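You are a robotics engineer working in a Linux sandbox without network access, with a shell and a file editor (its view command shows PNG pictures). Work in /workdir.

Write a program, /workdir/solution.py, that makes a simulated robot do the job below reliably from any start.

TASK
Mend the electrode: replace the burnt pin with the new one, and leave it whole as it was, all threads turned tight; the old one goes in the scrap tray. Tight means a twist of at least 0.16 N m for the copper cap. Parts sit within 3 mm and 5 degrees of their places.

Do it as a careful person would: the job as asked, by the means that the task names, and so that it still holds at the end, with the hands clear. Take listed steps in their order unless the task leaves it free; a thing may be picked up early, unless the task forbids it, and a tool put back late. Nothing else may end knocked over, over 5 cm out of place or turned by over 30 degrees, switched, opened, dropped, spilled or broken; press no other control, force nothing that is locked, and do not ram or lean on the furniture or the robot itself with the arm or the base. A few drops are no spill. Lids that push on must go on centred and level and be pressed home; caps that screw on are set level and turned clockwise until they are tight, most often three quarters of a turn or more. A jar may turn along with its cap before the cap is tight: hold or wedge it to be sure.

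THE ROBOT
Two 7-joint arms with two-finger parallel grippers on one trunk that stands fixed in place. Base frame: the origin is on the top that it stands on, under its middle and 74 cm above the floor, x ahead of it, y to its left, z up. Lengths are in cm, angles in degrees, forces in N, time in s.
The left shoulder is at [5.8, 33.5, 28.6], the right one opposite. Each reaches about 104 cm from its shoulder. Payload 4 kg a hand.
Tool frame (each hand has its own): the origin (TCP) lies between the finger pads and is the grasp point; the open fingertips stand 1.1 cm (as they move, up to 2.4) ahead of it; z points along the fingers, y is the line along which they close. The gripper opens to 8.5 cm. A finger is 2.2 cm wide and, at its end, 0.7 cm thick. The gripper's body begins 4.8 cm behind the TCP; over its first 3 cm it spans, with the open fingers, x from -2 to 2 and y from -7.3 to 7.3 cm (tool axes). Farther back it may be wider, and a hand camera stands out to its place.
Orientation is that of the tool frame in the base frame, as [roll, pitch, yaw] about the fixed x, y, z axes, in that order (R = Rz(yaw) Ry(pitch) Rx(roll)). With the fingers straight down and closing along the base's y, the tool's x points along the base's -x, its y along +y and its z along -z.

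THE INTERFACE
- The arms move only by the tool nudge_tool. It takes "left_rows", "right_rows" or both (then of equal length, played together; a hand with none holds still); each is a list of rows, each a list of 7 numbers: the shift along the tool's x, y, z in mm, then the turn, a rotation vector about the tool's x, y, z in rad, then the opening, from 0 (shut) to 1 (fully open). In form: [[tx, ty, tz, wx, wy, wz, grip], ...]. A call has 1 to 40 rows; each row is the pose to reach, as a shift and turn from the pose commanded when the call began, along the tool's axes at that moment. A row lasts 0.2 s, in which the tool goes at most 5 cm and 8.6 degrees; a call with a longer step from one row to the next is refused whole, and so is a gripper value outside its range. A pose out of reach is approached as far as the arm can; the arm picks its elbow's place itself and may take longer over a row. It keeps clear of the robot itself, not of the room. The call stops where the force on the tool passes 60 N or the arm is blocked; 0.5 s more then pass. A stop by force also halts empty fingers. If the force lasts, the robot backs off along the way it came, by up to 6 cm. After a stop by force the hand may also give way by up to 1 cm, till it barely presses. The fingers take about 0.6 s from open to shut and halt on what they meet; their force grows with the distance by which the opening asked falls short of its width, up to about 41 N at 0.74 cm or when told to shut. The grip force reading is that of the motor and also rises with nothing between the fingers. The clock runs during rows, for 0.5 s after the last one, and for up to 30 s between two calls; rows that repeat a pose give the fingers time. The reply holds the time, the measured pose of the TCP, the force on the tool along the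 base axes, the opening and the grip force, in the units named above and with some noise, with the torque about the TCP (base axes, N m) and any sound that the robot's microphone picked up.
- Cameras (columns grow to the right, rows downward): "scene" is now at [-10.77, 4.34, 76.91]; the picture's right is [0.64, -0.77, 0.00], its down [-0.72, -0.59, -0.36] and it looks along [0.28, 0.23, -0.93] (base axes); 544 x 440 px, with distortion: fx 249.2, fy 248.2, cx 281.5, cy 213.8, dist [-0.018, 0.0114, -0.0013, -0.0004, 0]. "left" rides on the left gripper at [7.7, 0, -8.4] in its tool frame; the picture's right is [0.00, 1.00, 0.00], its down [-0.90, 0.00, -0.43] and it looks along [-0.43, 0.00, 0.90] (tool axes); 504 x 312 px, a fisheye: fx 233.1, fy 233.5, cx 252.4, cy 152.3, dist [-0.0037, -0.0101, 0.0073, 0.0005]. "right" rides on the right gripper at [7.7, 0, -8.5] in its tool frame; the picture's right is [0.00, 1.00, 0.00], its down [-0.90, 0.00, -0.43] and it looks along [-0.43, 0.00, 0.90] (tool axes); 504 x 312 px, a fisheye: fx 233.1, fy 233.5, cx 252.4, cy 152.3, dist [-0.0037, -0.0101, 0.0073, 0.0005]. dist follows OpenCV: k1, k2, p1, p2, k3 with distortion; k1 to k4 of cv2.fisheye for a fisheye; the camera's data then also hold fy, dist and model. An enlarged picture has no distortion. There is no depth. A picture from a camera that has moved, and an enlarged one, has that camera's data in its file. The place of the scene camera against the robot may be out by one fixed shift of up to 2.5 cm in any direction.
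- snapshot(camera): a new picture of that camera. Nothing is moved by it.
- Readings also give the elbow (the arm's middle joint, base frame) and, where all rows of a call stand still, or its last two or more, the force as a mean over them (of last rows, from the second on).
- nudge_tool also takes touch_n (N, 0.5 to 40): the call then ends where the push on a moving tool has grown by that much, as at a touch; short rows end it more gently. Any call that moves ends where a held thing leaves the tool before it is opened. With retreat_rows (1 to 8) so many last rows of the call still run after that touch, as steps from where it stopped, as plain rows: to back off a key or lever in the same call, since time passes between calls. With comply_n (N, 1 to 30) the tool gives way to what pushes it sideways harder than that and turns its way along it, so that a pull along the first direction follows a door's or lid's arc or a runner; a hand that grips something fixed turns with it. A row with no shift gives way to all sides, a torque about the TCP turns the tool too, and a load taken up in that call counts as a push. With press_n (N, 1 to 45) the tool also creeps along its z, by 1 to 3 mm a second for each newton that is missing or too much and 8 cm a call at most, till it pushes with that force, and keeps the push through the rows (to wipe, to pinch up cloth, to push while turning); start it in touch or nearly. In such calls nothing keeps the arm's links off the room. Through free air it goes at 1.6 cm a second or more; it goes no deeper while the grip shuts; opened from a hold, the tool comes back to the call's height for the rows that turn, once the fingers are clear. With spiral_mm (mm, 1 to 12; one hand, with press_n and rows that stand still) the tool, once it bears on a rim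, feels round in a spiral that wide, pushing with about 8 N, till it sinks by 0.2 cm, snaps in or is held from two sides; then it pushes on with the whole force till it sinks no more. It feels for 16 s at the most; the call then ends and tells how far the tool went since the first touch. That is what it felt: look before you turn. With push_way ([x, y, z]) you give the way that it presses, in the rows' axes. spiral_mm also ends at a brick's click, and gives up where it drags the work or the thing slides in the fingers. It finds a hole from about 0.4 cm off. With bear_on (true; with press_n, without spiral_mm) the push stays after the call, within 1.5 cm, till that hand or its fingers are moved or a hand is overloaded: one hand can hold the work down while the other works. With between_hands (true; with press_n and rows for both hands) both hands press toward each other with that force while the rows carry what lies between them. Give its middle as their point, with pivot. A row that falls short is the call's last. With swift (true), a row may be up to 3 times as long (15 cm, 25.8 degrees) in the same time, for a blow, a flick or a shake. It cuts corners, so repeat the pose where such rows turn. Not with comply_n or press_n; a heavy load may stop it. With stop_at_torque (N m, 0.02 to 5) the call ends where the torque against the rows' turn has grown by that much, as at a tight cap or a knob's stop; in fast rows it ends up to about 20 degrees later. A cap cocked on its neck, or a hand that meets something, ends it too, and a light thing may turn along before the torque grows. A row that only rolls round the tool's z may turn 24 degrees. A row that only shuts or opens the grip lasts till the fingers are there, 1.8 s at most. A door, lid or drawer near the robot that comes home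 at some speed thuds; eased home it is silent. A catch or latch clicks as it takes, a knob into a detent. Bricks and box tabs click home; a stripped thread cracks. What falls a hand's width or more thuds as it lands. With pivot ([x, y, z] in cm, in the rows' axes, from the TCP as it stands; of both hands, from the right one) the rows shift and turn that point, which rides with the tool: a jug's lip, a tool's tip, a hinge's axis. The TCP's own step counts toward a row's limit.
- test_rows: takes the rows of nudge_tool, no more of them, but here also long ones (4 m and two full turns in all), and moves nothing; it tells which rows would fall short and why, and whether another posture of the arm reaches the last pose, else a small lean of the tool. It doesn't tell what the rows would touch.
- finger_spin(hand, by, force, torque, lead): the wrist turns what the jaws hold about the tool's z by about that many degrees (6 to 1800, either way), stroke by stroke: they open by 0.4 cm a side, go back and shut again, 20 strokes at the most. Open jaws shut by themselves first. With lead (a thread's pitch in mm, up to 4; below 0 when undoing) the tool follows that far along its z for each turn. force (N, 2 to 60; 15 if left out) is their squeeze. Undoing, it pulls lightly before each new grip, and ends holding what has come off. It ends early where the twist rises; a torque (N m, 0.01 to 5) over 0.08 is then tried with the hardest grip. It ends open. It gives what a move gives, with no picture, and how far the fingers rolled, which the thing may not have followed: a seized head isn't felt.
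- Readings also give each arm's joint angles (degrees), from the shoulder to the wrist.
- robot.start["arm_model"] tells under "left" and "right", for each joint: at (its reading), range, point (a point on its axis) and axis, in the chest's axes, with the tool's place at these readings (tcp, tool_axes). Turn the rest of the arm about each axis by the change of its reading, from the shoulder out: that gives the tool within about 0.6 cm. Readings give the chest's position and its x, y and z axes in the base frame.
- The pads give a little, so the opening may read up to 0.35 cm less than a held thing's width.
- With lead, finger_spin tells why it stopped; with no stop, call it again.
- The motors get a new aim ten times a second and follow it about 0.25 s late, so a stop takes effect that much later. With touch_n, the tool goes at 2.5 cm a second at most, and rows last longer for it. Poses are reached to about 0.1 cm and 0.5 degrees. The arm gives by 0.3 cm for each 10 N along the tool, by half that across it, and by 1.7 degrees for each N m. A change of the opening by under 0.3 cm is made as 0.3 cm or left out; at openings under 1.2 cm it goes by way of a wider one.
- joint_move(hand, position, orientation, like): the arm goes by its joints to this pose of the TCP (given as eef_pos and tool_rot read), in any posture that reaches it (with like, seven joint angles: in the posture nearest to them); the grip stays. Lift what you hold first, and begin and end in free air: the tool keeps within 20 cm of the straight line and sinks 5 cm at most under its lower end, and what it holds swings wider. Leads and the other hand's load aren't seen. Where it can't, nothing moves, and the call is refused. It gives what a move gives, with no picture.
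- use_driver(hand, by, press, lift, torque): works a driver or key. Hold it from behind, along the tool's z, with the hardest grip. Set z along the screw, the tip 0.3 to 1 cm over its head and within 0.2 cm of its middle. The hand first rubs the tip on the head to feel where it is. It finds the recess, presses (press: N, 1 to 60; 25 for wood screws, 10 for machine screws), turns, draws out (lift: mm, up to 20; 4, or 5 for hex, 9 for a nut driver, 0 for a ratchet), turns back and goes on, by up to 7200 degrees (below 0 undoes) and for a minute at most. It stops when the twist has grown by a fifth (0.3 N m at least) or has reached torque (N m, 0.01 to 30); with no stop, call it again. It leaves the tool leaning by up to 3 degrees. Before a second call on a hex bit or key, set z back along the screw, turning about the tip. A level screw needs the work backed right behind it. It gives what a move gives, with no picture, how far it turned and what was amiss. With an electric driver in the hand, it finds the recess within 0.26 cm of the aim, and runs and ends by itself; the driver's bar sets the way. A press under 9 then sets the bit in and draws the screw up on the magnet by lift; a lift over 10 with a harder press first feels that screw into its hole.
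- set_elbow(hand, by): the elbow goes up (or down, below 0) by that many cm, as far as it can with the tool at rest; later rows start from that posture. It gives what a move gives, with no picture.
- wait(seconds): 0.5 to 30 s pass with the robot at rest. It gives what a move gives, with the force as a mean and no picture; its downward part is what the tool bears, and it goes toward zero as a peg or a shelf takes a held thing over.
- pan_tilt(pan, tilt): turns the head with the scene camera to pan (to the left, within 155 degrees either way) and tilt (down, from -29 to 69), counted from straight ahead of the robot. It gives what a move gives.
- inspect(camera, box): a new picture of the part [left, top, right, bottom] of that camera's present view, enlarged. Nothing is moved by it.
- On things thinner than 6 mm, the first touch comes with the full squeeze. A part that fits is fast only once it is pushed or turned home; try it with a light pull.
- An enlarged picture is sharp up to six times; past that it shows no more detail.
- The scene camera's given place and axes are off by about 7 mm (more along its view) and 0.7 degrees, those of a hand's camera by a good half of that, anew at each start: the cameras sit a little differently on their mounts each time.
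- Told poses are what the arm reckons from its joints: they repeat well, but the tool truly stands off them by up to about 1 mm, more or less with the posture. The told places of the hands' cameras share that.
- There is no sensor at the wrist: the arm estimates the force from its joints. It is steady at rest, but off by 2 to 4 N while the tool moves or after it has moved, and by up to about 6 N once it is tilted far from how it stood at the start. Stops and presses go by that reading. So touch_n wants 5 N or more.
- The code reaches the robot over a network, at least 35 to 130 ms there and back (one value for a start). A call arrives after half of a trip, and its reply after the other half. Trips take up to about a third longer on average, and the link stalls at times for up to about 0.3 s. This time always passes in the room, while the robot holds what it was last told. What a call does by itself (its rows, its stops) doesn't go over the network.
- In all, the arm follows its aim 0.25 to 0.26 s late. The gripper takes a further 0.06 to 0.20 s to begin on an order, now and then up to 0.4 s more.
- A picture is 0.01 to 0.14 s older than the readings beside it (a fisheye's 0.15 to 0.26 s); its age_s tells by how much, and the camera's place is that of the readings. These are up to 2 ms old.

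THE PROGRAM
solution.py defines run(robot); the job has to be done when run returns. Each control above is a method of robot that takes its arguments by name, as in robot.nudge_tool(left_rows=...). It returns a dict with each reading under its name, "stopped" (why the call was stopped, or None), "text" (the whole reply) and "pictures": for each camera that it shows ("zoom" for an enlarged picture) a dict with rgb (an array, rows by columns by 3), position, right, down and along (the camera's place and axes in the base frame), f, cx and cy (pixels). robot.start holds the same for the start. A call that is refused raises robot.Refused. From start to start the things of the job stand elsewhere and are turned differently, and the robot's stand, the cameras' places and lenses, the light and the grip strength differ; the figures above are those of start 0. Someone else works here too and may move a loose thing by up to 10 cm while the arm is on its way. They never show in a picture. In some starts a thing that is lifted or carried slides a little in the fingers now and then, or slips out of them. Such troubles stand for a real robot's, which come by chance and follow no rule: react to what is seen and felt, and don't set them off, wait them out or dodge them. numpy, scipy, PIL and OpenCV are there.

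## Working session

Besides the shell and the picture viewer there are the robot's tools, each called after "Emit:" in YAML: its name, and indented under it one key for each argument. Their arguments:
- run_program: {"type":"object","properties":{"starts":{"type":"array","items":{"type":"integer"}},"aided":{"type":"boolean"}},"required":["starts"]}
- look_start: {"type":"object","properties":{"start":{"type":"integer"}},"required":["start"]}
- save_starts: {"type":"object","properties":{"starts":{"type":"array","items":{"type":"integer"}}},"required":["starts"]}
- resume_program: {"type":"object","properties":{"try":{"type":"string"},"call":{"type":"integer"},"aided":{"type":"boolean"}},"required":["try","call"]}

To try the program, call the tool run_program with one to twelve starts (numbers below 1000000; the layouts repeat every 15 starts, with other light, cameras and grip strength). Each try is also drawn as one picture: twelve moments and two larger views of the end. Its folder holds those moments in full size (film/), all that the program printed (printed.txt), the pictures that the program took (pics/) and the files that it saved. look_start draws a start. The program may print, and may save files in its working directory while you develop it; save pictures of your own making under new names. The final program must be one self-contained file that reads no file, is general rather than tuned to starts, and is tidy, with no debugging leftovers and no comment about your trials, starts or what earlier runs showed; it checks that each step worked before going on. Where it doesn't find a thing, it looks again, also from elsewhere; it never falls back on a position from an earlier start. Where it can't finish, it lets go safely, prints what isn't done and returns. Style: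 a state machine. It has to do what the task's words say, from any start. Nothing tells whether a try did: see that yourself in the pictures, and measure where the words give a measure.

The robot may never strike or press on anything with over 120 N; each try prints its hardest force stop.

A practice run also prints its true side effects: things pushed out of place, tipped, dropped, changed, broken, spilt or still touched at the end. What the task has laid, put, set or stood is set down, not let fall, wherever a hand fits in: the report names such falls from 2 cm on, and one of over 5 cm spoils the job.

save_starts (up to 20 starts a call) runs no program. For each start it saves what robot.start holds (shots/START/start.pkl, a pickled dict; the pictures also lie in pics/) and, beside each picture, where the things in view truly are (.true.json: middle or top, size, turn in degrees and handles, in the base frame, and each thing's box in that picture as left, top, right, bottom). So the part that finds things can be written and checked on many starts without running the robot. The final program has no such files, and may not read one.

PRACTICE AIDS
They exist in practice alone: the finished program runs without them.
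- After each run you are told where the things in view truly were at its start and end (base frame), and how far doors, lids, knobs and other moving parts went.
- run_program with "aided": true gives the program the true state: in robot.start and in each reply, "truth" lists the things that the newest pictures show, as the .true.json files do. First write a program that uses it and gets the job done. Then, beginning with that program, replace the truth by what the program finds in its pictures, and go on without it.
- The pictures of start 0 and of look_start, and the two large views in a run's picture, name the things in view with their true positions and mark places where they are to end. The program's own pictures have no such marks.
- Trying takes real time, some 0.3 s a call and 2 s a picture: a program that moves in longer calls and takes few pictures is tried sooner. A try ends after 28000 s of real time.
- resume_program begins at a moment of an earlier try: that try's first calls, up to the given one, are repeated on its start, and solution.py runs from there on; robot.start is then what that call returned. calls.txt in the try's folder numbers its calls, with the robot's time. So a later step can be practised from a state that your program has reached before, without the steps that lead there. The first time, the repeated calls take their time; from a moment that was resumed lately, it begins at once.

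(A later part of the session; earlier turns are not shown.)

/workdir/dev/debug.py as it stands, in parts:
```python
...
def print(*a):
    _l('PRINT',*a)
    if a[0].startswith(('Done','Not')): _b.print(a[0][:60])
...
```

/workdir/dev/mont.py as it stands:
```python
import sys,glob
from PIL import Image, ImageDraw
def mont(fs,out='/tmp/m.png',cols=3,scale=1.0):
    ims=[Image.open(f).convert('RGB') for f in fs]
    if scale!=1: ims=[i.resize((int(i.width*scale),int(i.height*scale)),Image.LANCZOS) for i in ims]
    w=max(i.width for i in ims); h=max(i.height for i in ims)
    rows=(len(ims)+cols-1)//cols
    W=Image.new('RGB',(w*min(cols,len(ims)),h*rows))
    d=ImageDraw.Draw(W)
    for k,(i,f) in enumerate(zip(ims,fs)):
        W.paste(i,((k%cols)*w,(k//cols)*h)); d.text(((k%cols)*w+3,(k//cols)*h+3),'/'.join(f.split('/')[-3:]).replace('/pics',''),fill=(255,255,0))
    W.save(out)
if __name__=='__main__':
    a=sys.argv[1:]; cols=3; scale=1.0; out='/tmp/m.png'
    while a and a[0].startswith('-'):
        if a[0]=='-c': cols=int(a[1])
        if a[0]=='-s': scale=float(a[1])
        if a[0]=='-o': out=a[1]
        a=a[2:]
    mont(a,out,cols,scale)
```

View /workdir/runs/039_start103/film.png

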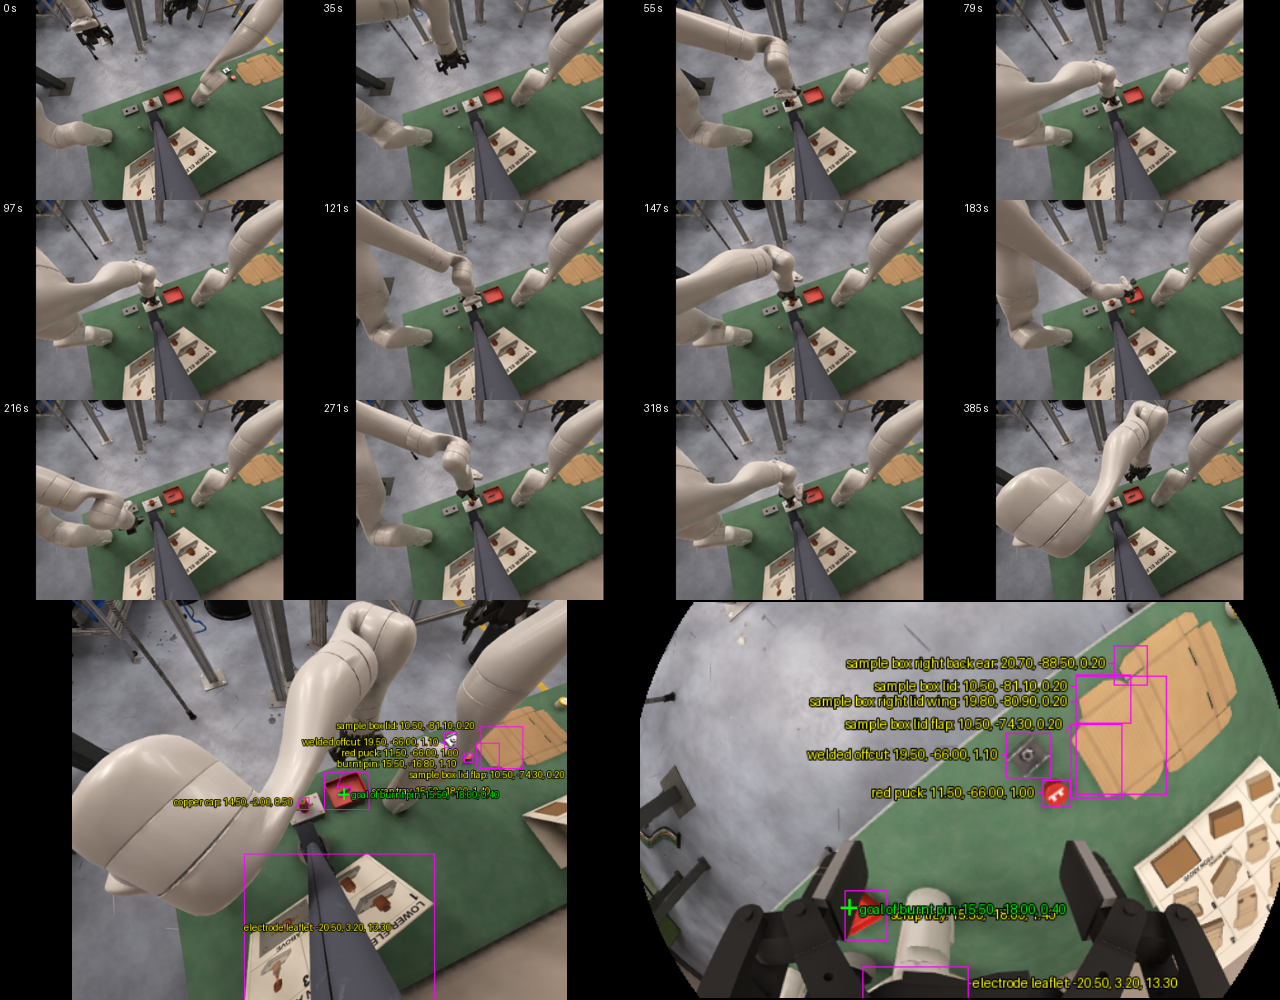

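Emit:
run_program:
  starts: [106,107,108,109,110,111,112,113,114]

```text
start 106: the program ran to its end; ended at 374 s after 259 calls; force stops 0; side effects: none; picture: runs/040_start106/film.png
truly, at the start (base frame, cm): pin middle [18.5, 1.3, 2.8], turned -58.0 degrees; copper cap middle [14.5, 8.0, 8.5], turned 90.0 degrees; burnt pin middle [14.5, 8.0, 9.1], turned 90.0 degrees; scrap top [15.5, -8.0, 0.4], turned 90.0 degrees; pin stand middle [16.5, 23.0, 0.8], turned 90.0 degrees; scrap tray middle [15.5, -8.0, 1.4], turned 90.0 degrees
truly, at the end (base frame, cm): pin middle [14.5, 8.0, 9.1], turned -59.0 degrees; copper cap middle [14.5, 8.0, 8.5], turned 90.0 degrees; burnt pin middle [16.5, -8.7, 1.1], turned 51.0 degrees; scrap top [15.5, -8.0, 0.4], turned 90.0 degrees; scrap tray middle [15.5, -8.0, 1.4], turned 90.0 degrees; pin stand middle [16.5, 23.0, 0.8], turned 90.0 degrees; electrode leaflet middle [-21.8, 4.2, 13.3], turned 99.0 degrees
Done: the new pin is in, the cap is tight and the burnt pin lies in the scrap tray.

start 107: the program ran to its end; ended at 369 s after 255 calls; force stops 0; side effects: none; picture: runs/040_start107/film.png
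truly, at the start (base frame, cm): pin middle [19.6, 3.3, 2.8], turned -126.0 degrees; copper cap middle [14.5, 8.0, 8.5], turned 90.0 degrees; burnt pin middle [14.5, 8.0, 9.1], turned 90.0 degrees; scrap top [15.5, -8.0, 0.4], turned 90.0 degrees; scrap tray middle [15.5, -8.0, 1.4], turned 90.0 degrees
truly, at the end (base frame, cm): pin middle [14.5, 8.0, 9.1], turned -87.0 degrees; copper cap middle [14.5, 8.0, 8.5], turned 90.0 degrees; burnt pin middle [16.3, -8.7, 1.1], turned 51.0 degrees; scrap top [15.5, -8.0, 0.4], turned 90.0 degrees; scrap tray middle [15.5, -8.0, 1.4], turned 90.0 degrees; pin stand middle [16.5, 23.0, 0.8], turned 90.0 degrees; electrode leaflet middle [-22.1, 11.3, 13.3], turned 84.0 degrees
Done: the new pin is in, the cap is tight and the burnt pin lies in the scrap tray.

start 108: the program ran to its end; ended at 374 s after 256 calls; force stops 0; side effects: none; picture: runs/040_start108/film.png
truly, at the start (base frame, cm): pin middle [23.6, 20.3, 2.8], turned 145.0 degrees; copper cap middle [14.5, 8.0, 8.5], turned 90.0 degrees; burnt pin middle [14.5, 8.0, 9.1], turned 90.0 degrees; scrap top [15.5, -8.0, 0.4], turned 90.0 degrees; scrap tray middle [15.5, -8.0, 1.4], turned 90.0 degrees; pin stand middle [16.5, 23.0, 0.8], turned 90.0 degrees
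truly, at the end (base frame, cm): pin middle [14.5, 8.0, 9.1], turned 137.0 degrees; copper cap middle [14.5, 8.0, 8.5], turned 90.0 degrees; burnt pin middle [16.3, -8.6, 1.1], turned 50.0 degrees; scrap top [15.5, -8.0, 0.4], turned 90.0 degrees; scrap tray middle [15.5, -8.0, 1.4], turned 90.0 degrees; pin stand middle [16.5, 23.0, 0.8], turned 90.0 degrees; electrode leaflet middle [-18.9, 8.5, 13.3], turned 97.0 degrees
Done: the new pin is in, the cap is tight and the burnt pin lies in the scrap tray.

start 109: the program ran to its end; ended at 378 s after 265 calls; force stops 0; side effects: none; picture: runs/040_start109/film.png
truly, at the start (base frame, cm): pin middle [22.0, 20.7, 2.8], turned -50.0 degrees; copper cap middle [14.5, 18.0, 8.5], turned 90.0 degrees; burnt pin middle [14.5, 18.0, 9.1], turned 90.0 degrees; scrap top [15.5, 2.0, 0.4], turned 90.0 degrees; scrap tray middle [15.5, 2.0, 1.4], turned 90.0 degrees
truly, at the end (base frame, cm): pin middle [14.5, 18.0, 9.1], turned -51.0 degrees; copper cap middle [14.5, 18.0, 8.5], turned 150.0 degrees; burnt pin middle [16.1, 1.0, 1.1], turned 31.0 degrees; scrap top [15.5, 2.0, 0.4], turned 90.0 degrees; scrap tray middle [15.5, 2.0, 1.4], turned 90.0 degrees; pin stand middle [16.5, 33.0, 0.8], turned 90.0 degrees; electrode leaflet middle [-15.8, 26.8, 13.3], turned 85.0 degrees
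truly, parts that move: sample box lid flap turns from 90 (shut) to 0 (open) degrees: 0 at the start, 0 to 0 on the way, 0 at the end
Done: the new pin is in, the cap is tight and the burnt pin lies in the scrap tray.

start 110: the program ran to its end; ended at 387 s after 269 calls; force stops 0; side effects: none; picture: runs/040_start110/film.png
truly, at the start (base frame, cm): pin middle [14.4, 17.8, 2.8], turned -66.0 degrees; copper cap middle [19.5, 23.0, 8.5], turned 90.0 degrees; burnt pin middle [19.5, 23.0, 9.1], turned 90.0 degrees; scrap top [20.5, 7.0, 0.4], turned 90.0 degrees; pin stand middle [21.5, 38.0, 0.8], turned 90.0 degrees; scrap tray middle [20.5, 7.0, 1.4], turned 90.0 degrees
truly, at the end (base frame, cm): pin middle [19.5, 23.0, 9.1], turned -46.0 degrees; copper cap middle [19.5, 23.0, 8.5], turned -91.0 degrees; burnt pin middle [20.5, 6.2, 1.1], turned 11.0 degrees; scrap top [20.5, 7.0, 0.4], turned 90.0 degrees; scrap tray middle [20.5, 7.0, 1.4], turned 90.0 degrees; pin stand middle [21.5, 38.0, 0.8], turned 90.0 degrees
Done: the new pin is in, the cap is tight and the burnt pin lies in the scrap tray.

start 111: the program ran to its end; ended at 378 s after 256 calls; force stops 0; side effects: none; picture: runs/040_start111/film.png
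truly, at the start (base frame, cm): pin middle [8.8, 20.4, 2.8], turned 164.0 degrees; copper cap middle [14.5, 18.0, 8.5], turned 90.0 degrees; burnt pin middle [14.5, 18.0, 9.1], turned 90.0 degrees; scrap top [15.5, 2.0, 0.4], turned 90.0 degrees; pin stand middle [16.5, 33.0, 0.8], turned 90.0 degrees
truly, at the end (base frame, cm): pin middle [14.5, 18.0, 9.1], turned 104.0 degrees; copper cap middle [14.5, 18.0, 8.5], turned 30.0 degrees; burnt pin middle [16.2, 1.2, 1.1], turned 32.0 degrees; scrap top [15.5, 2.0, 0.4], turned 90.0 degrees; scrap tray middle [15.5, 2.0, 1.4], turned 90.0 degrees; pin stand middle [16.5, 33.0, 0.8], turned 90.0 degrees; electrode leaflet middle [-14.4, 29.2, 13.3], turned 100.0 degrees
truly, parts that move: sample box lid flap turns from 90 (shut) to 0 (open) degrees: 0 at the start, 0 to 0 on the way, 0 at the end
Done: the new pin is in, the cap is tight and the burnt pin lies in the scrap tray.

start 112: the program ran to its end; ended at 387 s after 274 calls; force stops 0; side effects: none; picture: runs/040_start112/film.png
truly, at the start (base frame, cm): pin middle [22.3, 24.8, 2.8], turned 105.0 degrees; copper cap middle [14.5, 18.0, 8.5], turned 90.0 degrees; burnt pin middle [14.5, 18.0, 9.1], turned 90.0 degrees; scrap top [15.5, 2.0, 0.4], turned 90.0 degrees; scrap tray middle [15.5, 2.0, 1.4], turned 90.0 degrees
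truly, at the end (base frame, cm): pin middle [14.5, 18.0, 9.1], turned 105.0 degrees; copper cap middle [14.5, 18.0, 8.5], turned 150.0 degrees; burnt pin middle [16.1, 0.9, 1.1], turned 30.0 degrees; scrap top [15.5, 2.0, 0.4], turned 90.0 degrees; scrap tray middle [15.5, 2.0, 1.4], turned 90.0 degrees; pin stand middle [16.5, 33.0, 0.8], turned 90.0 degrees; electrode leaflet middle [-21.8, 12.9, 13.3], turned 105.0 degrees
truly, parts that move: sample box lid flap turns from 90 (shut) to 0 (open) degrees: 0 at the start, 0 to 0 on the way, 0 at the end
take_cap: the copper cap slipped out of the fingers
Done: the new pin is in, the cap is tight and the burnt pin lies in the scrap tray.

start 113: the program ran to its end; ended at 379 s after 258 calls; force stops 0; side effects: none; picture: runs/040_start113/film.png
truly, at the start (base frame, cm): pin middle [9.3, 17.4, 2.8], turned 62.0 degrees; copper cap middle [14.5, 18.0, 8.5], turned 90.0 degrees; burnt pin middle [14.5, 18.0, 9.1], turned 90.0 degrees; scrap top [15.5, 2.0, 0.4], turned 90.0 degrees; pin stand middle [16.5, 33.0, 0.8], turned 90.0 degrees
truly, at the end (base frame, cm): pin middle [14.5, 18.0, 9.1], turned 2.0 degrees; copper cap middle [14.5, 18.0, 8.5], turned 30.0 degrees; burnt pin middle [16.0, 1.0, 1.1], turned 30.0 degrees; scrap top [15.5, 2.0, 0.4], turned 90.0 degrees; scrap tray middle [15.5, 2.0, 1.4], turned 90.0 degrees; pin stand middle [16.5, 33.0, 0.8], turned 90.0 degrees; electrode leaflet middle [-15.7, 28.9, 13.3], turned 100.0 degrees
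truly, parts that move: sample box lid flap turns from 90 (shut) to 0 (open) degrees: 0 at the start, 0 to 0 on the way, 0 at the end
Done: the new pin is in, the cap is tight and the burnt pin lies in the scrap tray.

start 114: the program ran to its end; ended at 388 s after 255 calls; force stops 0; side effects: none; picture: runs/040_start114/film.png
truly, at the start (base frame, cm): pin middle [23.1, 9.2, 2.8], turned -101.0 degrees; copper cap middle [14.5, 18.0, 8.5], turned 90.0 degrees; burnt pin middle [14.5, 18.0, 9.1], turned 90.0 degrees; scrap top [15.5, 2.0, 0.4], turned 90.0 degrees; scrap tray middle [15.5, 2.0, 1.4], turned 90.0 degrees
truly, at the end (base frame, cm): pin middle [14.5, 18.0, 9.1], turned -85.0 degrees; copper cap middle [14.5, 18.0, 8.5], turned 30.0 degrees; burnt pin middle [16.0, 1.0, 1.1], turned 31.0 degrees; scrap top [15.5, 2.0, 0.4], turned 90.0 degrees; scrap tray middle [15.5, 2.0, 1.4], turned 90.0 degrees; pin stand middle [16.5, 33.0, 0.8], turned 90.0 degrees; electrode leaflet middle [-14.3, 27.8, 13.3], turned 91.0 degrees
truly, parts that move: sample box lid flap turns from 90 (shut) to 0 (open) degrees: 0 at the start, 0 to 0 on the way, 0 at the end
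Done: the new pin is in, the cap is tight and the burnt pin lies in the scrap tray.
```

View /workdir/runs/040_start112/film.png

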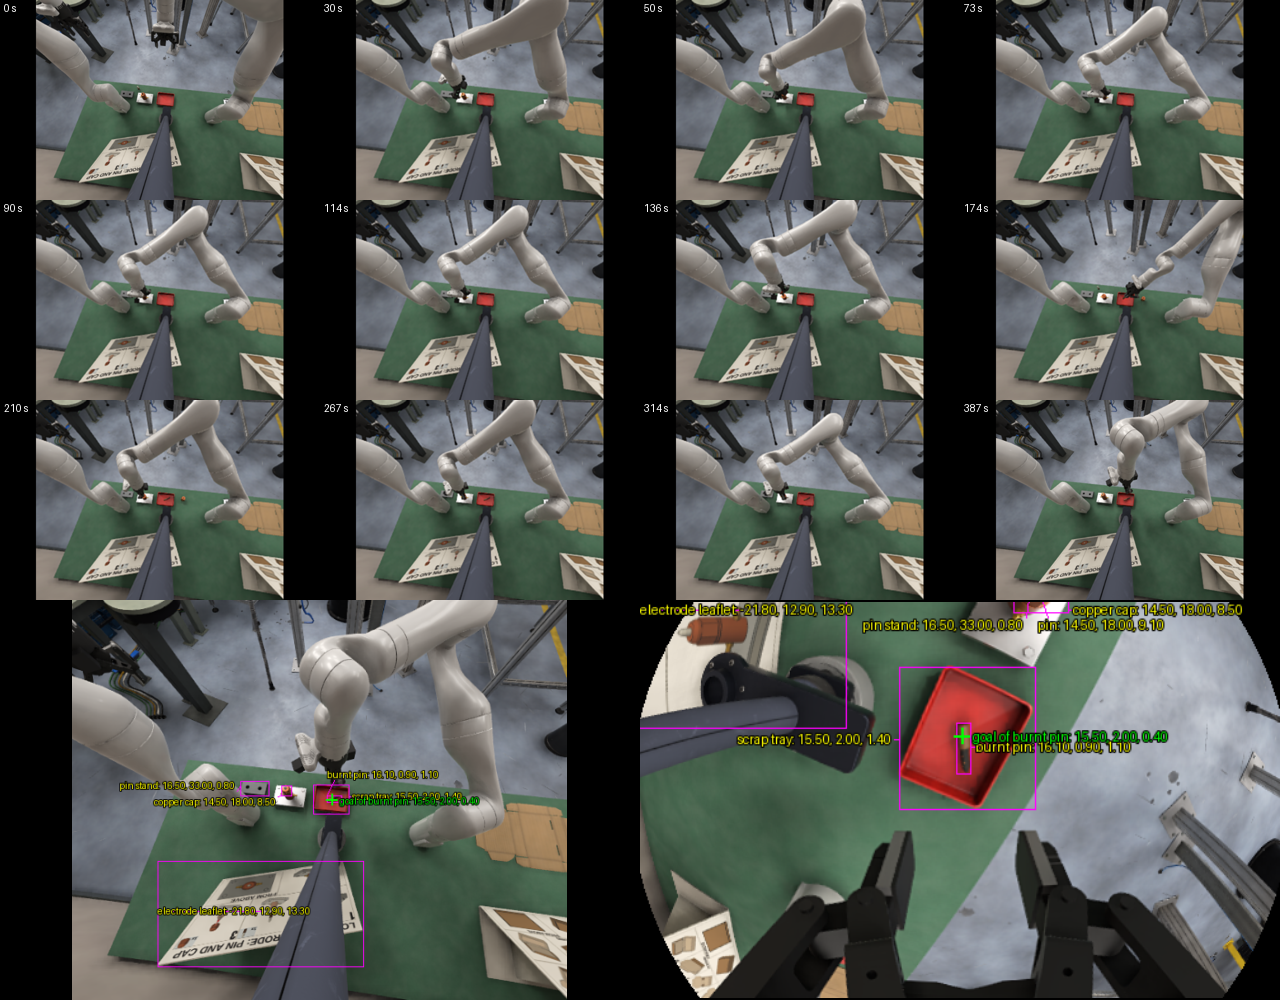

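```bash
cd /workdir/runs/040_start112 && ls && ls pics | grep -c png && grep -n -i -E "left the tool|wait|stopped|thud|crack" calls.txt | head -20; sed -n 165,200p calls.txt | cut -c1-200; cat printed.txt; ls pics/*.png | tail -25
```

```text
calls.txt
film
film.png
pics
printed.txt
solution.py
48
172:172 236.6 s wait
165 222.9 s nudge_tool
166 223.0 s inspect
167 224.3 s nudge_tool
168 229.3 s nudge_tool
169 229.3 s inspect
170 231.1 s nudge_tool
171 233.0 s nudge_tool
172 236.6 s wait
173 236.6 s test_rows
174 236.7 s test_rows
175 238.6 s nudge_tool
176 238.7 s snapshot
177 238.8 s inspect
178 240.7 s nudge_tool
179 240.8 s test_rows
180 242.6 s nudge_tool
181 242.6 s inspect
182 244.1 s nudge_tool
183 249.2 s nudge_tool
184 249.2 s inspect
185 251.0 s nudge_tool
186 253.2 s nudge_tool
187 253.2 s inspect
188 253.5 s test_rows
189 255.5 s nudge_tool
190 259.0 s nudge_tool
191 259.1 s inspect
192 260.6 s nudge_tool
193 266.8 s nudge_tool
194 268.6 s nudge_tool
195 270.7 s nudge_tool
196 270.8 s test_rows
197 270.8 s test_rows
198 272.2 s nudge_tool
199 272.2 s snapshot
200 272.3 s inspect
take_cap: the copper cap slipped out of the fingers
Done: the new pin is in, the cap is tight and the burnt pin lies in the scrap tray.
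pics/147_right.png
pics/157_right.png
pics/160_right.png
pics/161_zoom.png
pics/165_zoom.png
pics/169_zoom.png
pics/172_zoom.png
pics/176_zoom.png
pics/185_right.png
pics/186_zoom.png
pics/189_right.png
pics/190_zoom.png
pics/195_zoom.png
pics/198_zoom.png
pics/206_right.png
pics/207_zoom.png
pics/211_zoom.png
pics/215_zoom.png
pics/218_zoom.png
pics/222_zoom.png
pics/231_right.png
pics/232_zoom.png
pics/306_right.png
pics/307_zoom.png
pics/310_right.png
```

```bash
cd /workdir && files=""; for d in runs/039_start10* runs/040_start1*; do files="$files $(ls $d/pics/*_zoom.png | tail -1)"; done; python3 dev/mont.py -c 5 -s 0.6 $files; python3 -c "
from PIL import Image; print(Image.open('/tmp/m.png').size)"; cmp solution.py runs/040_start112/solution.py && echo same
```

```text
(1510, 906)
same
```

View /tmp/m.png

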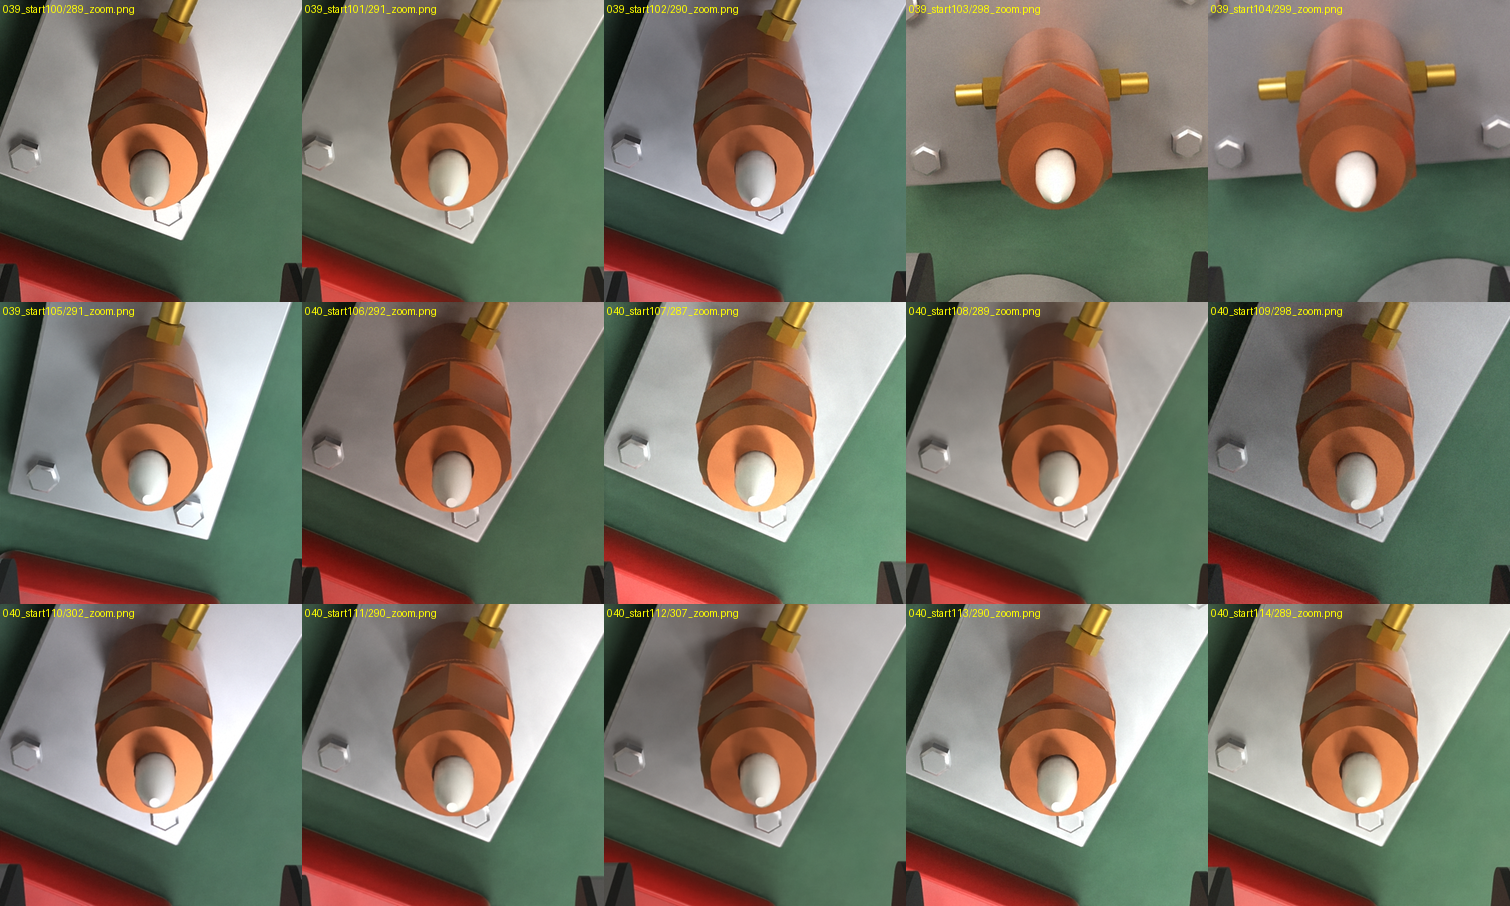

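Emit:
run_program:
  starts: [215,216,217,218,219,220,221,222,223,224,225,226]

```text
start 215: the program ran to its end; ended at 376 s after 268 calls; force stops 0; side effects: none; picture: runs/041_start215/film.png
truly, at the start (base frame, cm): pin middle [14.4, 17.8, 2.8], turned -66.0 degrees; copper cap middle [19.5, 23.0, 8.5], turned 90.0 degrees; burnt pin middle [19.5, 23.0, 9.1], turned 90.0 degrees; scrap top [20.5, 7.0, 0.4], turned 90.0 degrees; scrap tray middle [20.5, 7.0, 1.4], turned 90.0 degrees; pin stand middle [21.5, 38.0, 0.8], turned 90.0 degrees
truly, at the end (base frame, cm): pin middle [19.5, 23.0, 9.1], turned -46.0 degrees; copper cap middle [19.5, 23.0, 8.5], turned -90.0 degrees; burnt pin middle [20.5, 5.9, 1.1], turned 11.0 degrees; scrap top [20.5, 7.0, 0.4], turned 90.0 degrees; scrap tray middle [20.5, 7.0, 1.4], turned 90.0 degrees; pin stand middle [21.5, 38.0, 0.8], turned 90.0 degrees
Done: the new pin is in, the cap is tight and the burnt pin lies in the scrap tray.

start 216: the program ran to its end; ended at 375 s after 260 calls; force stops 0; side effects: none; picture: runs/041_start216/film.png
truly, at the start (base frame, cm): pin middle [8.8, 20.4, 2.8], turned 164.0 degrees; copper cap middle [14.5, 18.0, 8.5], turned 90.0 degrees; burnt pin middle [14.5, 18.0, 9.1], turned 90.0 degrees; scrap top [15.5, 2.0, 0.4], turned 90.0 degrees; scrap tray middle [15.5, 2.0, 1.4], turned 90.0 degrees; pin stand middle [16.5, 33.0, 0.8], turned 90.0 degrees
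truly, at the end (base frame, cm): pin middle [14.5, 18.0, 9.1], turned 104.0 degrees; copper cap middle [14.5, 18.0, 8.5], turned 150.0 degrees; burnt pin middle [16.4, 0.9, 1.1], turned 31.0 degrees; scrap top [15.5, 2.0, 0.4], turned 90.0 degrees; scrap tray middle [15.5, 2.0, 1.4], turned 90.0 degrees; pin stand middle [16.5, 33.0, 0.8], turned 90.0 degrees; electrode leaflet middle [-14.4, 29.2, 13.3], turned 100.0 degrees
truly, parts that move: sample box lid flap turns from 90 (shut) to 0 (open) degrees: 0 at the start, 0 to 0 on the way, 0 at the end
Done: the new pin is in, the cap is tight and the burnt pin lies in the scrap tray.

start 217: the program ran to its end; ended at 371 s after 260 calls; force stops 0; side effects: none; picture: runs/041_start217/film.png
truly, at the start (base frame, cm): pin middle [22.3, 24.8, 2.8], turned 105.0 degrees; copper cap middle [14.5, 18.0, 8.5], turned 90.0 degrees; burnt pin middle [14.5, 18.0, 9.1], turned 90.0 degrees; scrap top [15.5, 2.0, 0.4], turned 90.0 degrees; scrap tray middle [15.5, 2.0, 1.4], turned 90.0 degrees
truly, at the end (base frame, cm): pin middle [14.5, 18.0, 9.1], turned 108.0 degrees; copper cap middle [14.5, 18.0, 8.5], turned 150.0 degrees; burnt pin middle [16.1, 0.9, 1.1], turned 31.0 degrees; scrap top [15.5, 2.0, 0.4], turned 90.0 degrees; scrap tray middle [15.5, 2.0, 1.4], turned 90.0 degrees; pin stand middle [16.5, 33.0, 0.8], turned 90.0 degrees; electrode leaflet middle [-21.8, 12.9, 13.3], turned 105.0 degrees
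truly, parts that move: sample box lid flap turns from 90 (shut) to 0 (open) degrees: 0 at the start, 0 to 0 on the way, 0 at the end
Done: the new pin is in, the cap is tight and the burnt pin lies in the scrap tray.

start 218: the program ran to its end; ended at 367 s after 264 calls; force stops 0; side effects: none; picture: runs/041_start218/film.png
truly, at the start (base frame, cm): pin middle [9.3, 17.4, 2.8], turned 62.0 degrees; copper cap middle [14.5, 18.0, 8.5], turned 90.0 degrees; burnt pin middle [14.5, 18.0, 9.1], turned 90.0 degrees; scrap top [15.5, 2.0, 0.4], turned 90.0 degrees; scrap tray middle [15.5, 2.0, 1.4], turned 90.0 degrees; pin stand middle [16.5, 33.0, 0.8], turned 90.0 degrees
truly, at the end (base frame, cm): pin middle [14.5, 18.0, 9.1], turned 82.0 degrees; copper cap middle [14.5, 18.0, 8.5], turned -30.0 degrees; burnt pin middle [16.1, 0.9, 1.1], turned -151.0 degrees; scrap top [15.5, 2.0, 0.4], turned 90.0 degrees; scrap tray middle [15.5, 2.0, 1.4], turned 90.0 degrees; pin stand middle [16.5, 33.0, 0.8], turned 90.0 degrees; electrode leaflet middle [-15.7, 28.9, 13.3], turned 100.0 degrees
truly, parts that move: sample box lid flap turns from 90 (shut) to 0 (open) degrees: 0 at the start, 0 to 0 on the way, 0 at the end
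take_cap: the copper cap is no longer where it was
Done: the new pin is in, the cap is tight and the burnt pin lies in the scrap tray.

start 219: the program ran to its end; ended at 409 s after 281 calls; force stops 0; side effects: none; picture: runs/041_start219/film.png
truly, at the start (base frame, cm): pin middle [23.1, 9.2, 2.8], turned -101.0 degrees; copper cap middle [14.5, 18.0, 8.5], turned 90.0 degrees; burnt pin middle [14.5, 18.0, 9.1], turned 90.0 degrees; scrap top [15.5, 2.0, 0.4], turned 90.0 degrees; scrap tray middle [15.5, 2.0, 1.4], turned 90.0 degrees; pin stand middle [16.5, 33.0, 0.8], turned 90.0 degrees
truly, at the end (base frame, cm): pin middle [14.5, 18.0, 9.1], turned -81.0 degrees; copper cap middle [14.5, 18.0, 8.5], turned 150.0 degrees; burnt pin middle [16.0, 1.1, 1.1], turned 31.0 degrees; scrap top [15.5, 2.0, 0.4], turned 90.0 degrees; scrap tray middle [15.5, 2.0, 1.4], turned 90.0 degrees; pin stand middle [16.5, 33.0, 0.8], turned 90.0 degrees; electrode leaflet middle [-14.3, 27.8, 13.3], turned 91.0 degrees
truly, parts that move: sample box lid flap turns from 90 (shut) to 0 (open) degrees: 0 at the start, 0 to 0 on the way, 0 at the end
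take_cap: the copper cap is no longer where it was
Done: the new pin is in, the cap is tight and the burnt pin lies in the scrap tray.

start 220: the program ran to its end; ended at 366 s after 256 calls; force stops 0; side effects: none; picture: runs/041_start220/film.png
truly, at the start (base frame, cm): pin middle [24.2, 19.8, 2.8], turned -9.0 degrees; copper cap middle [19.5, 23.0, 8.5], turned 90.0 degrees; burnt pin middle [19.5, 23.0, 9.1], turned 90.0 degrees; scrap top [20.5, 7.0, 0.4], turned 90.0 degrees; scrap tray middle [20.5, 7.0, 1.4], turned 90.0 degrees; pin stand middle [21.5, 38.0, 0.8], turned 90.0 degrees
truly, at the end (base frame, cm): pin middle [19.5, 23.0, 9.1], turned -26.0 degrees; copper cap middle [19.5, 23.0, 8.5], turned 150.0 degrees; burnt pin middle [20.6, 5.7, 1.1], turned 11.0 degrees; scrap top [20.5, 7.0, 0.4], turned 90.0 degrees; scrap tray middle [20.5, 7.0, 1.4], turned 90.0 degrees; pin stand middle [21.5, 38.0, 0.8], turned 90.0 degrees; electrode leaflet middle [-12.2, 28.2, 13.3], turned 84.0 degrees
Done: the new pin is in, the cap is tight and the burnt pin lies in the scrap tray.

start 221: the program ran to its end; ended at 358 s after 258 calls; force stops 0; side effects: none; picture: runs/041_start221/film.png
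truly, at the start (base frame, cm): pin middle [19.5, 14.0, 2.8], turned 67.0 degrees; copper cap middle [14.5, 8.0, 8.5], turned 90.0 degrees; burnt pin middle [14.5, 8.0, 9.1], turned 90.0 degrees; scrap top [15.5, -8.0, 0.4], turned 90.0 degrees
truly, at the end (base frame, cm): pin middle [14.5, 8.0, 9.1], turned 88.0 degrees; copper cap middle [14.5, 8.0, 8.5], turned 90.0 degrees; burnt pin middle [16.7, -8.7, 1.1], turned 51.0 degrees; scrap top [15.5, -8.0, 0.4], turned 90.0 degrees; scrap tray middle [15.5, -8.0, 1.4], turned 90.0 degrees; pin stand middle [16.5, 23.0, 0.8], turned 90.0 degrees
Done: the new pin is in, the cap is tight and the burnt pin lies in the scrap tray.

start 222: the program ran to its end; ended at 360 s after 253 calls; force stops 0; side effects: none; picture: runs/041_start222/film.png
truly, at the start (base frame, cm): pin middle [23.1, 13.6, 2.8], turned 136.0 degrees; copper cap middle [14.5, 18.0, 8.5], turned 90.0 degrees; burnt pin middle [14.5, 18.0, 9.1], turned 90.0 degrees; scrap top [15.5, 2.0, 0.4], turned 90.0 degrees; scrap tray middle [15.5, 2.0, 1.4], turned 90.0 degrees
truly, at the end (base frame, cm): pin middle [14.5, 18.0, 9.1], turned 136.0 degrees; copper cap middle [14.5, 18.0, 8.5], turned 30.0 degrees; burnt pin middle [16.2, 1.0, 1.1], turned 31.0 degrees; scrap top [15.5, 2.0, 0.4], turned 90.0 degrees; scrap tray middle [15.5, 2.0, 1.4], turned 90.0 degrees; pin stand middle [16.5, 33.0, 0.8], turned 90.0 degrees; electrode leaflet middle [-12.5, 27.0, 13.3], turned 90.0 degrees
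truly, parts that move: sample box lid flap turns from 90 (shut) to 0 (open) degrees: 0 at the start, 0 to 0 on the way, 0 at the end
Done: the new pin is in, the cap is tight and the burnt pin lies in the scrap tray.

start 223: the program ran to its end; ended at 364 s after 260 calls; force stops 0; side effects: none; picture: runs/041_start223/film.png
truly, at the start (base frame, cm): pin middle [2.7, 10.7, 2.8], turned -106.0 degrees; copper cap middle [14.5, -2.0, 8.5], turned 90.0 degrees; burnt pin middle [14.5, -2.0, 9.1], turned 90.0 degrees; scrap top [15.5, -18.0, 0.4], turned 90.0 degrees; pin stand middle [16.5, 13.0, 0.8], turned 90.0 degrees
truly, at the end (base frame, cm): pin middle [14.5, -2.0, 9.1], turned -146.0 degrees; copper cap middle [14.5, -2.0, 8.5], turned 89.0 degrees; burnt pin middle [14.9, -16.4, 1.1], turned 13.0 degrees; scrap top [15.5, -18.0, 0.4], turned 90.0 degrees; scrap tray middle [15.5, -18.0, 1.4], turned 90.0 degrees; welded offcut middle [19.5, -66.0, 1.1], turned 96.0 degrees; red puck middle [11.5, -66.0, 1.0], turned 90.0 degrees; pin stand middle [16.5, 13.0, 0.8], turned 90.0 degrees; sample box right lid wing middle [19.8, -80.9, 0.2], turned to 0.0 degrees (shut 90.0, open 0.0); sample box lid flap middle [10.5, -74.3, 0.2], turned to 0.0 degrees (shut 90.0, open 0.0); sample box lid middle [10.5, -81.1, 0.2], turned to -0.0 degrees (shut 90.0, open 0.0); electrode leaflet middle [-20.5, 3.2, 13.3], turned 101.0 degrees; sample box right back ear middle [20.7, -88.5, 0.2], turned to 0.0 degrees (shut 90.0, open 0.0)
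truly, parts that move: sample box right lid wing turns from 90 (shut) to 0 (open) degrees: 0 at the start, 0 to 0 on the way, 0 at the end; sample box lid flap turns from 90 (shut) to 0 (open) degrees: 0 at the start, 0 to 0 on the way, 0 at the end; sample box lid turns from 90 (shut) to 0 (open) degrees: -0 at the start, -0 to -0 on the way, -0 at the end; sample box right back ear turns from 90 (shut) to 0 (open) degrees: 0 at the start, 0 to 0 on the way, 0 at the end
Done: the new pin is in, the cap is tight and the burnt pin lies in the scrap tray.

start 224: the program ran to its end; ended at 432 s after 291 calls; force stops 0; side effects: none; picture: runs/041_start224/film.png
truly, at the start (base frame, cm): pin middle [23.7, 1.1, 2.8], turned 21.0 degrees; copper cap middle [14.5, 3.0, 8.5], turned 90.0 degrees; burnt pin middle [14.5, 3.0, 9.1], turned 90.0 degrees; scrap top [15.5, -13.0, 0.4], turned 90.0 degrees; pin stand middle [16.5, 18.0, 0.8], turned 90.0 degrees; scrap tray middle [15.5, -13.0, 1.4], turned 90.0 degrees
truly, at the end (base frame, cm): pin middle [14.5, 3.0, 9.1], turned 20.0 degrees; copper cap middle [14.5, 3.0, 8.5], turned -30.0 degrees; burnt pin middle [15.0, -11.7, 1.1], turned 11.0 degrees; scrap top [15.5, -13.0, 0.4], turned 90.0 degrees; scrap tray middle [15.5, -13.0, 1.4], turned 90.0 degrees; welded offcut middle [19.5, -61.0, 1.1], turned 96.0 degrees; red puck middle [11.5, -61.0, 1.0], turned 90.0 degrees; sample box right lid wing middle [19.8, -75.9, 0.2], turned to 0.0 degrees (shut 90.0, open 0.0); pin stand middle [16.5, 18.0, 0.8], turned 90.0 degrees; electrode leaflet middle [-19.0, -1.5, 13.3], turned 94.0 degrees; sample box lid flap middle [10.5, -69.3, 0.2], turned to 0.0 degrees (shut 90.0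, open 0.0); sample box right back ear middle [20.7, -83.5, 0.2], turned to 0.0 degrees (shut 90.0, open 0.0); sample box lid middle [10.5, -76.1, 0.2], turned to -0.0 degrees (shut 90.0, open 0.0); sample box back wall middle [10.5, -83.4, 0.2], turned to -0.0 degrees (shut 90.0, open 0.0)
truly, parts that move: sample box lid flap turns from 90 (shut) to 0 (open) degrees: 0 at the start, 0 to 0 on the way, 0 at the end; sample box lid turns from 90 (shut) to 0 (open) degrees: -0 at the start, -0 to -0 on the way, -0 at the end; sample box back wall turns from 90 (shut) to 0 (open) degrees: -0 at the start, -0 to -0 on the way, -0 at the end; sample box right lid wing turns from 90 (shut) to 0 (open) degrees: 0 at the start, 0 to 0 on the way, 0 at the end; sample box right back ear turns from 90 (shut) to 0 (open) degrees: 0 at the start, 0 to 0 on the way, 0 at the end
take_cap: the copper cap is no longer where it was
Done: the new pin is in, the cap is tight and the burnt pin lies in the scrap tray.

start 225: the program ran to its end; ended at 390 s after 279 calls; force stops 0; side effects: none; picture: runs/041_start225/film.png
truly, at the start (base frame, cm): pin middle [14.7, 25.6, 2.8], turned -63.0 degrees; copper cap middle [19.5, 23.0, 8.5], turned 90.0 degrees; burnt pin middle [19.5, 23.0, 9.1], turned 90.0 degrees; scrap top [20.5, 7.0, 0.4], turned 90.0 degrees; scrap tray middle [20.5, 7.0, 1.4], turned 90.0 degrees; pin stand middle [21.5, 38.0, 0.8], turned 90.0 degrees
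truly, at the end (base frame, cm): pin middle [19.5, 23.0, 9.1], turned -63.0 degrees; copper cap middle [19.5, 23.0, 8.5], turned 30.0 degrees; burnt pin middle [20.6, 6.4, 1.1], turned 11.0 degrees; scrap top [20.5, 7.0, 0.4], turned 90.0 degrees; scrap tray middle [20.5, 7.0, 1.4], turned 90.0 degrees; pin stand middle [21.5, 38.0, 0.8], turned 90.0 degrees; electrode leaflet middle [-10.2, 28.2, 13.3], turned 89.0 degrees
truly, parts that move: sample box lid flap turns from 90 (shut) to 0 (open) degrees: 0 at the start, 0 to 0 on the way, 0 at the end
Done: the new pin is in, the cap is tight and the burnt pin lies in the scrap tray.

start 226: the program ran to its end; ended at 393 s after 277 calls; force stops 0; side effects: none; picture: runs/041_start226/film.png
truly, at the start (base frame, cm): pin middle [18.5, 1.3, 2.8], turned -58.0 degrees; copper cap middle [14.5, 8.0, 8.5], turned 90.0 degrees; burnt pin middle [14.5, 8.0, 9.1], turned 90.0 degrees; scrap top [15.5, -8.0, 0.4], turned 90.0 degrees; scrap tray middle [15.5, -8.0, 1.4], turned 90.0 degrees
truly, at the end (base frame, cm): pin middle [14.5, 8.0, 9.1], turned -59.0 degrees; copper cap middle [14.5, 8.0, 8.5], turned -153.0 degrees; burnt pin middle [16.6, -8.7, 1.1], turned 49.0 degrees; scrap top [15.5, -8.0, 0.4], turned 90.0 degrees; scrap tray middle [15.5, -8.0, 1.4], turned 90.0 degrees; pin stand middle [16.5, 23.0, 0.8], turned 90.0 degrees; electrode leaflet middle [-21.8, 4.2, 13.3], turned 99.0 degrees
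unscrew: the copper cap slipped out of the fingers
Done: the new pin is in, the cap is tight and the burnt pin lies in the scrap tray.
```

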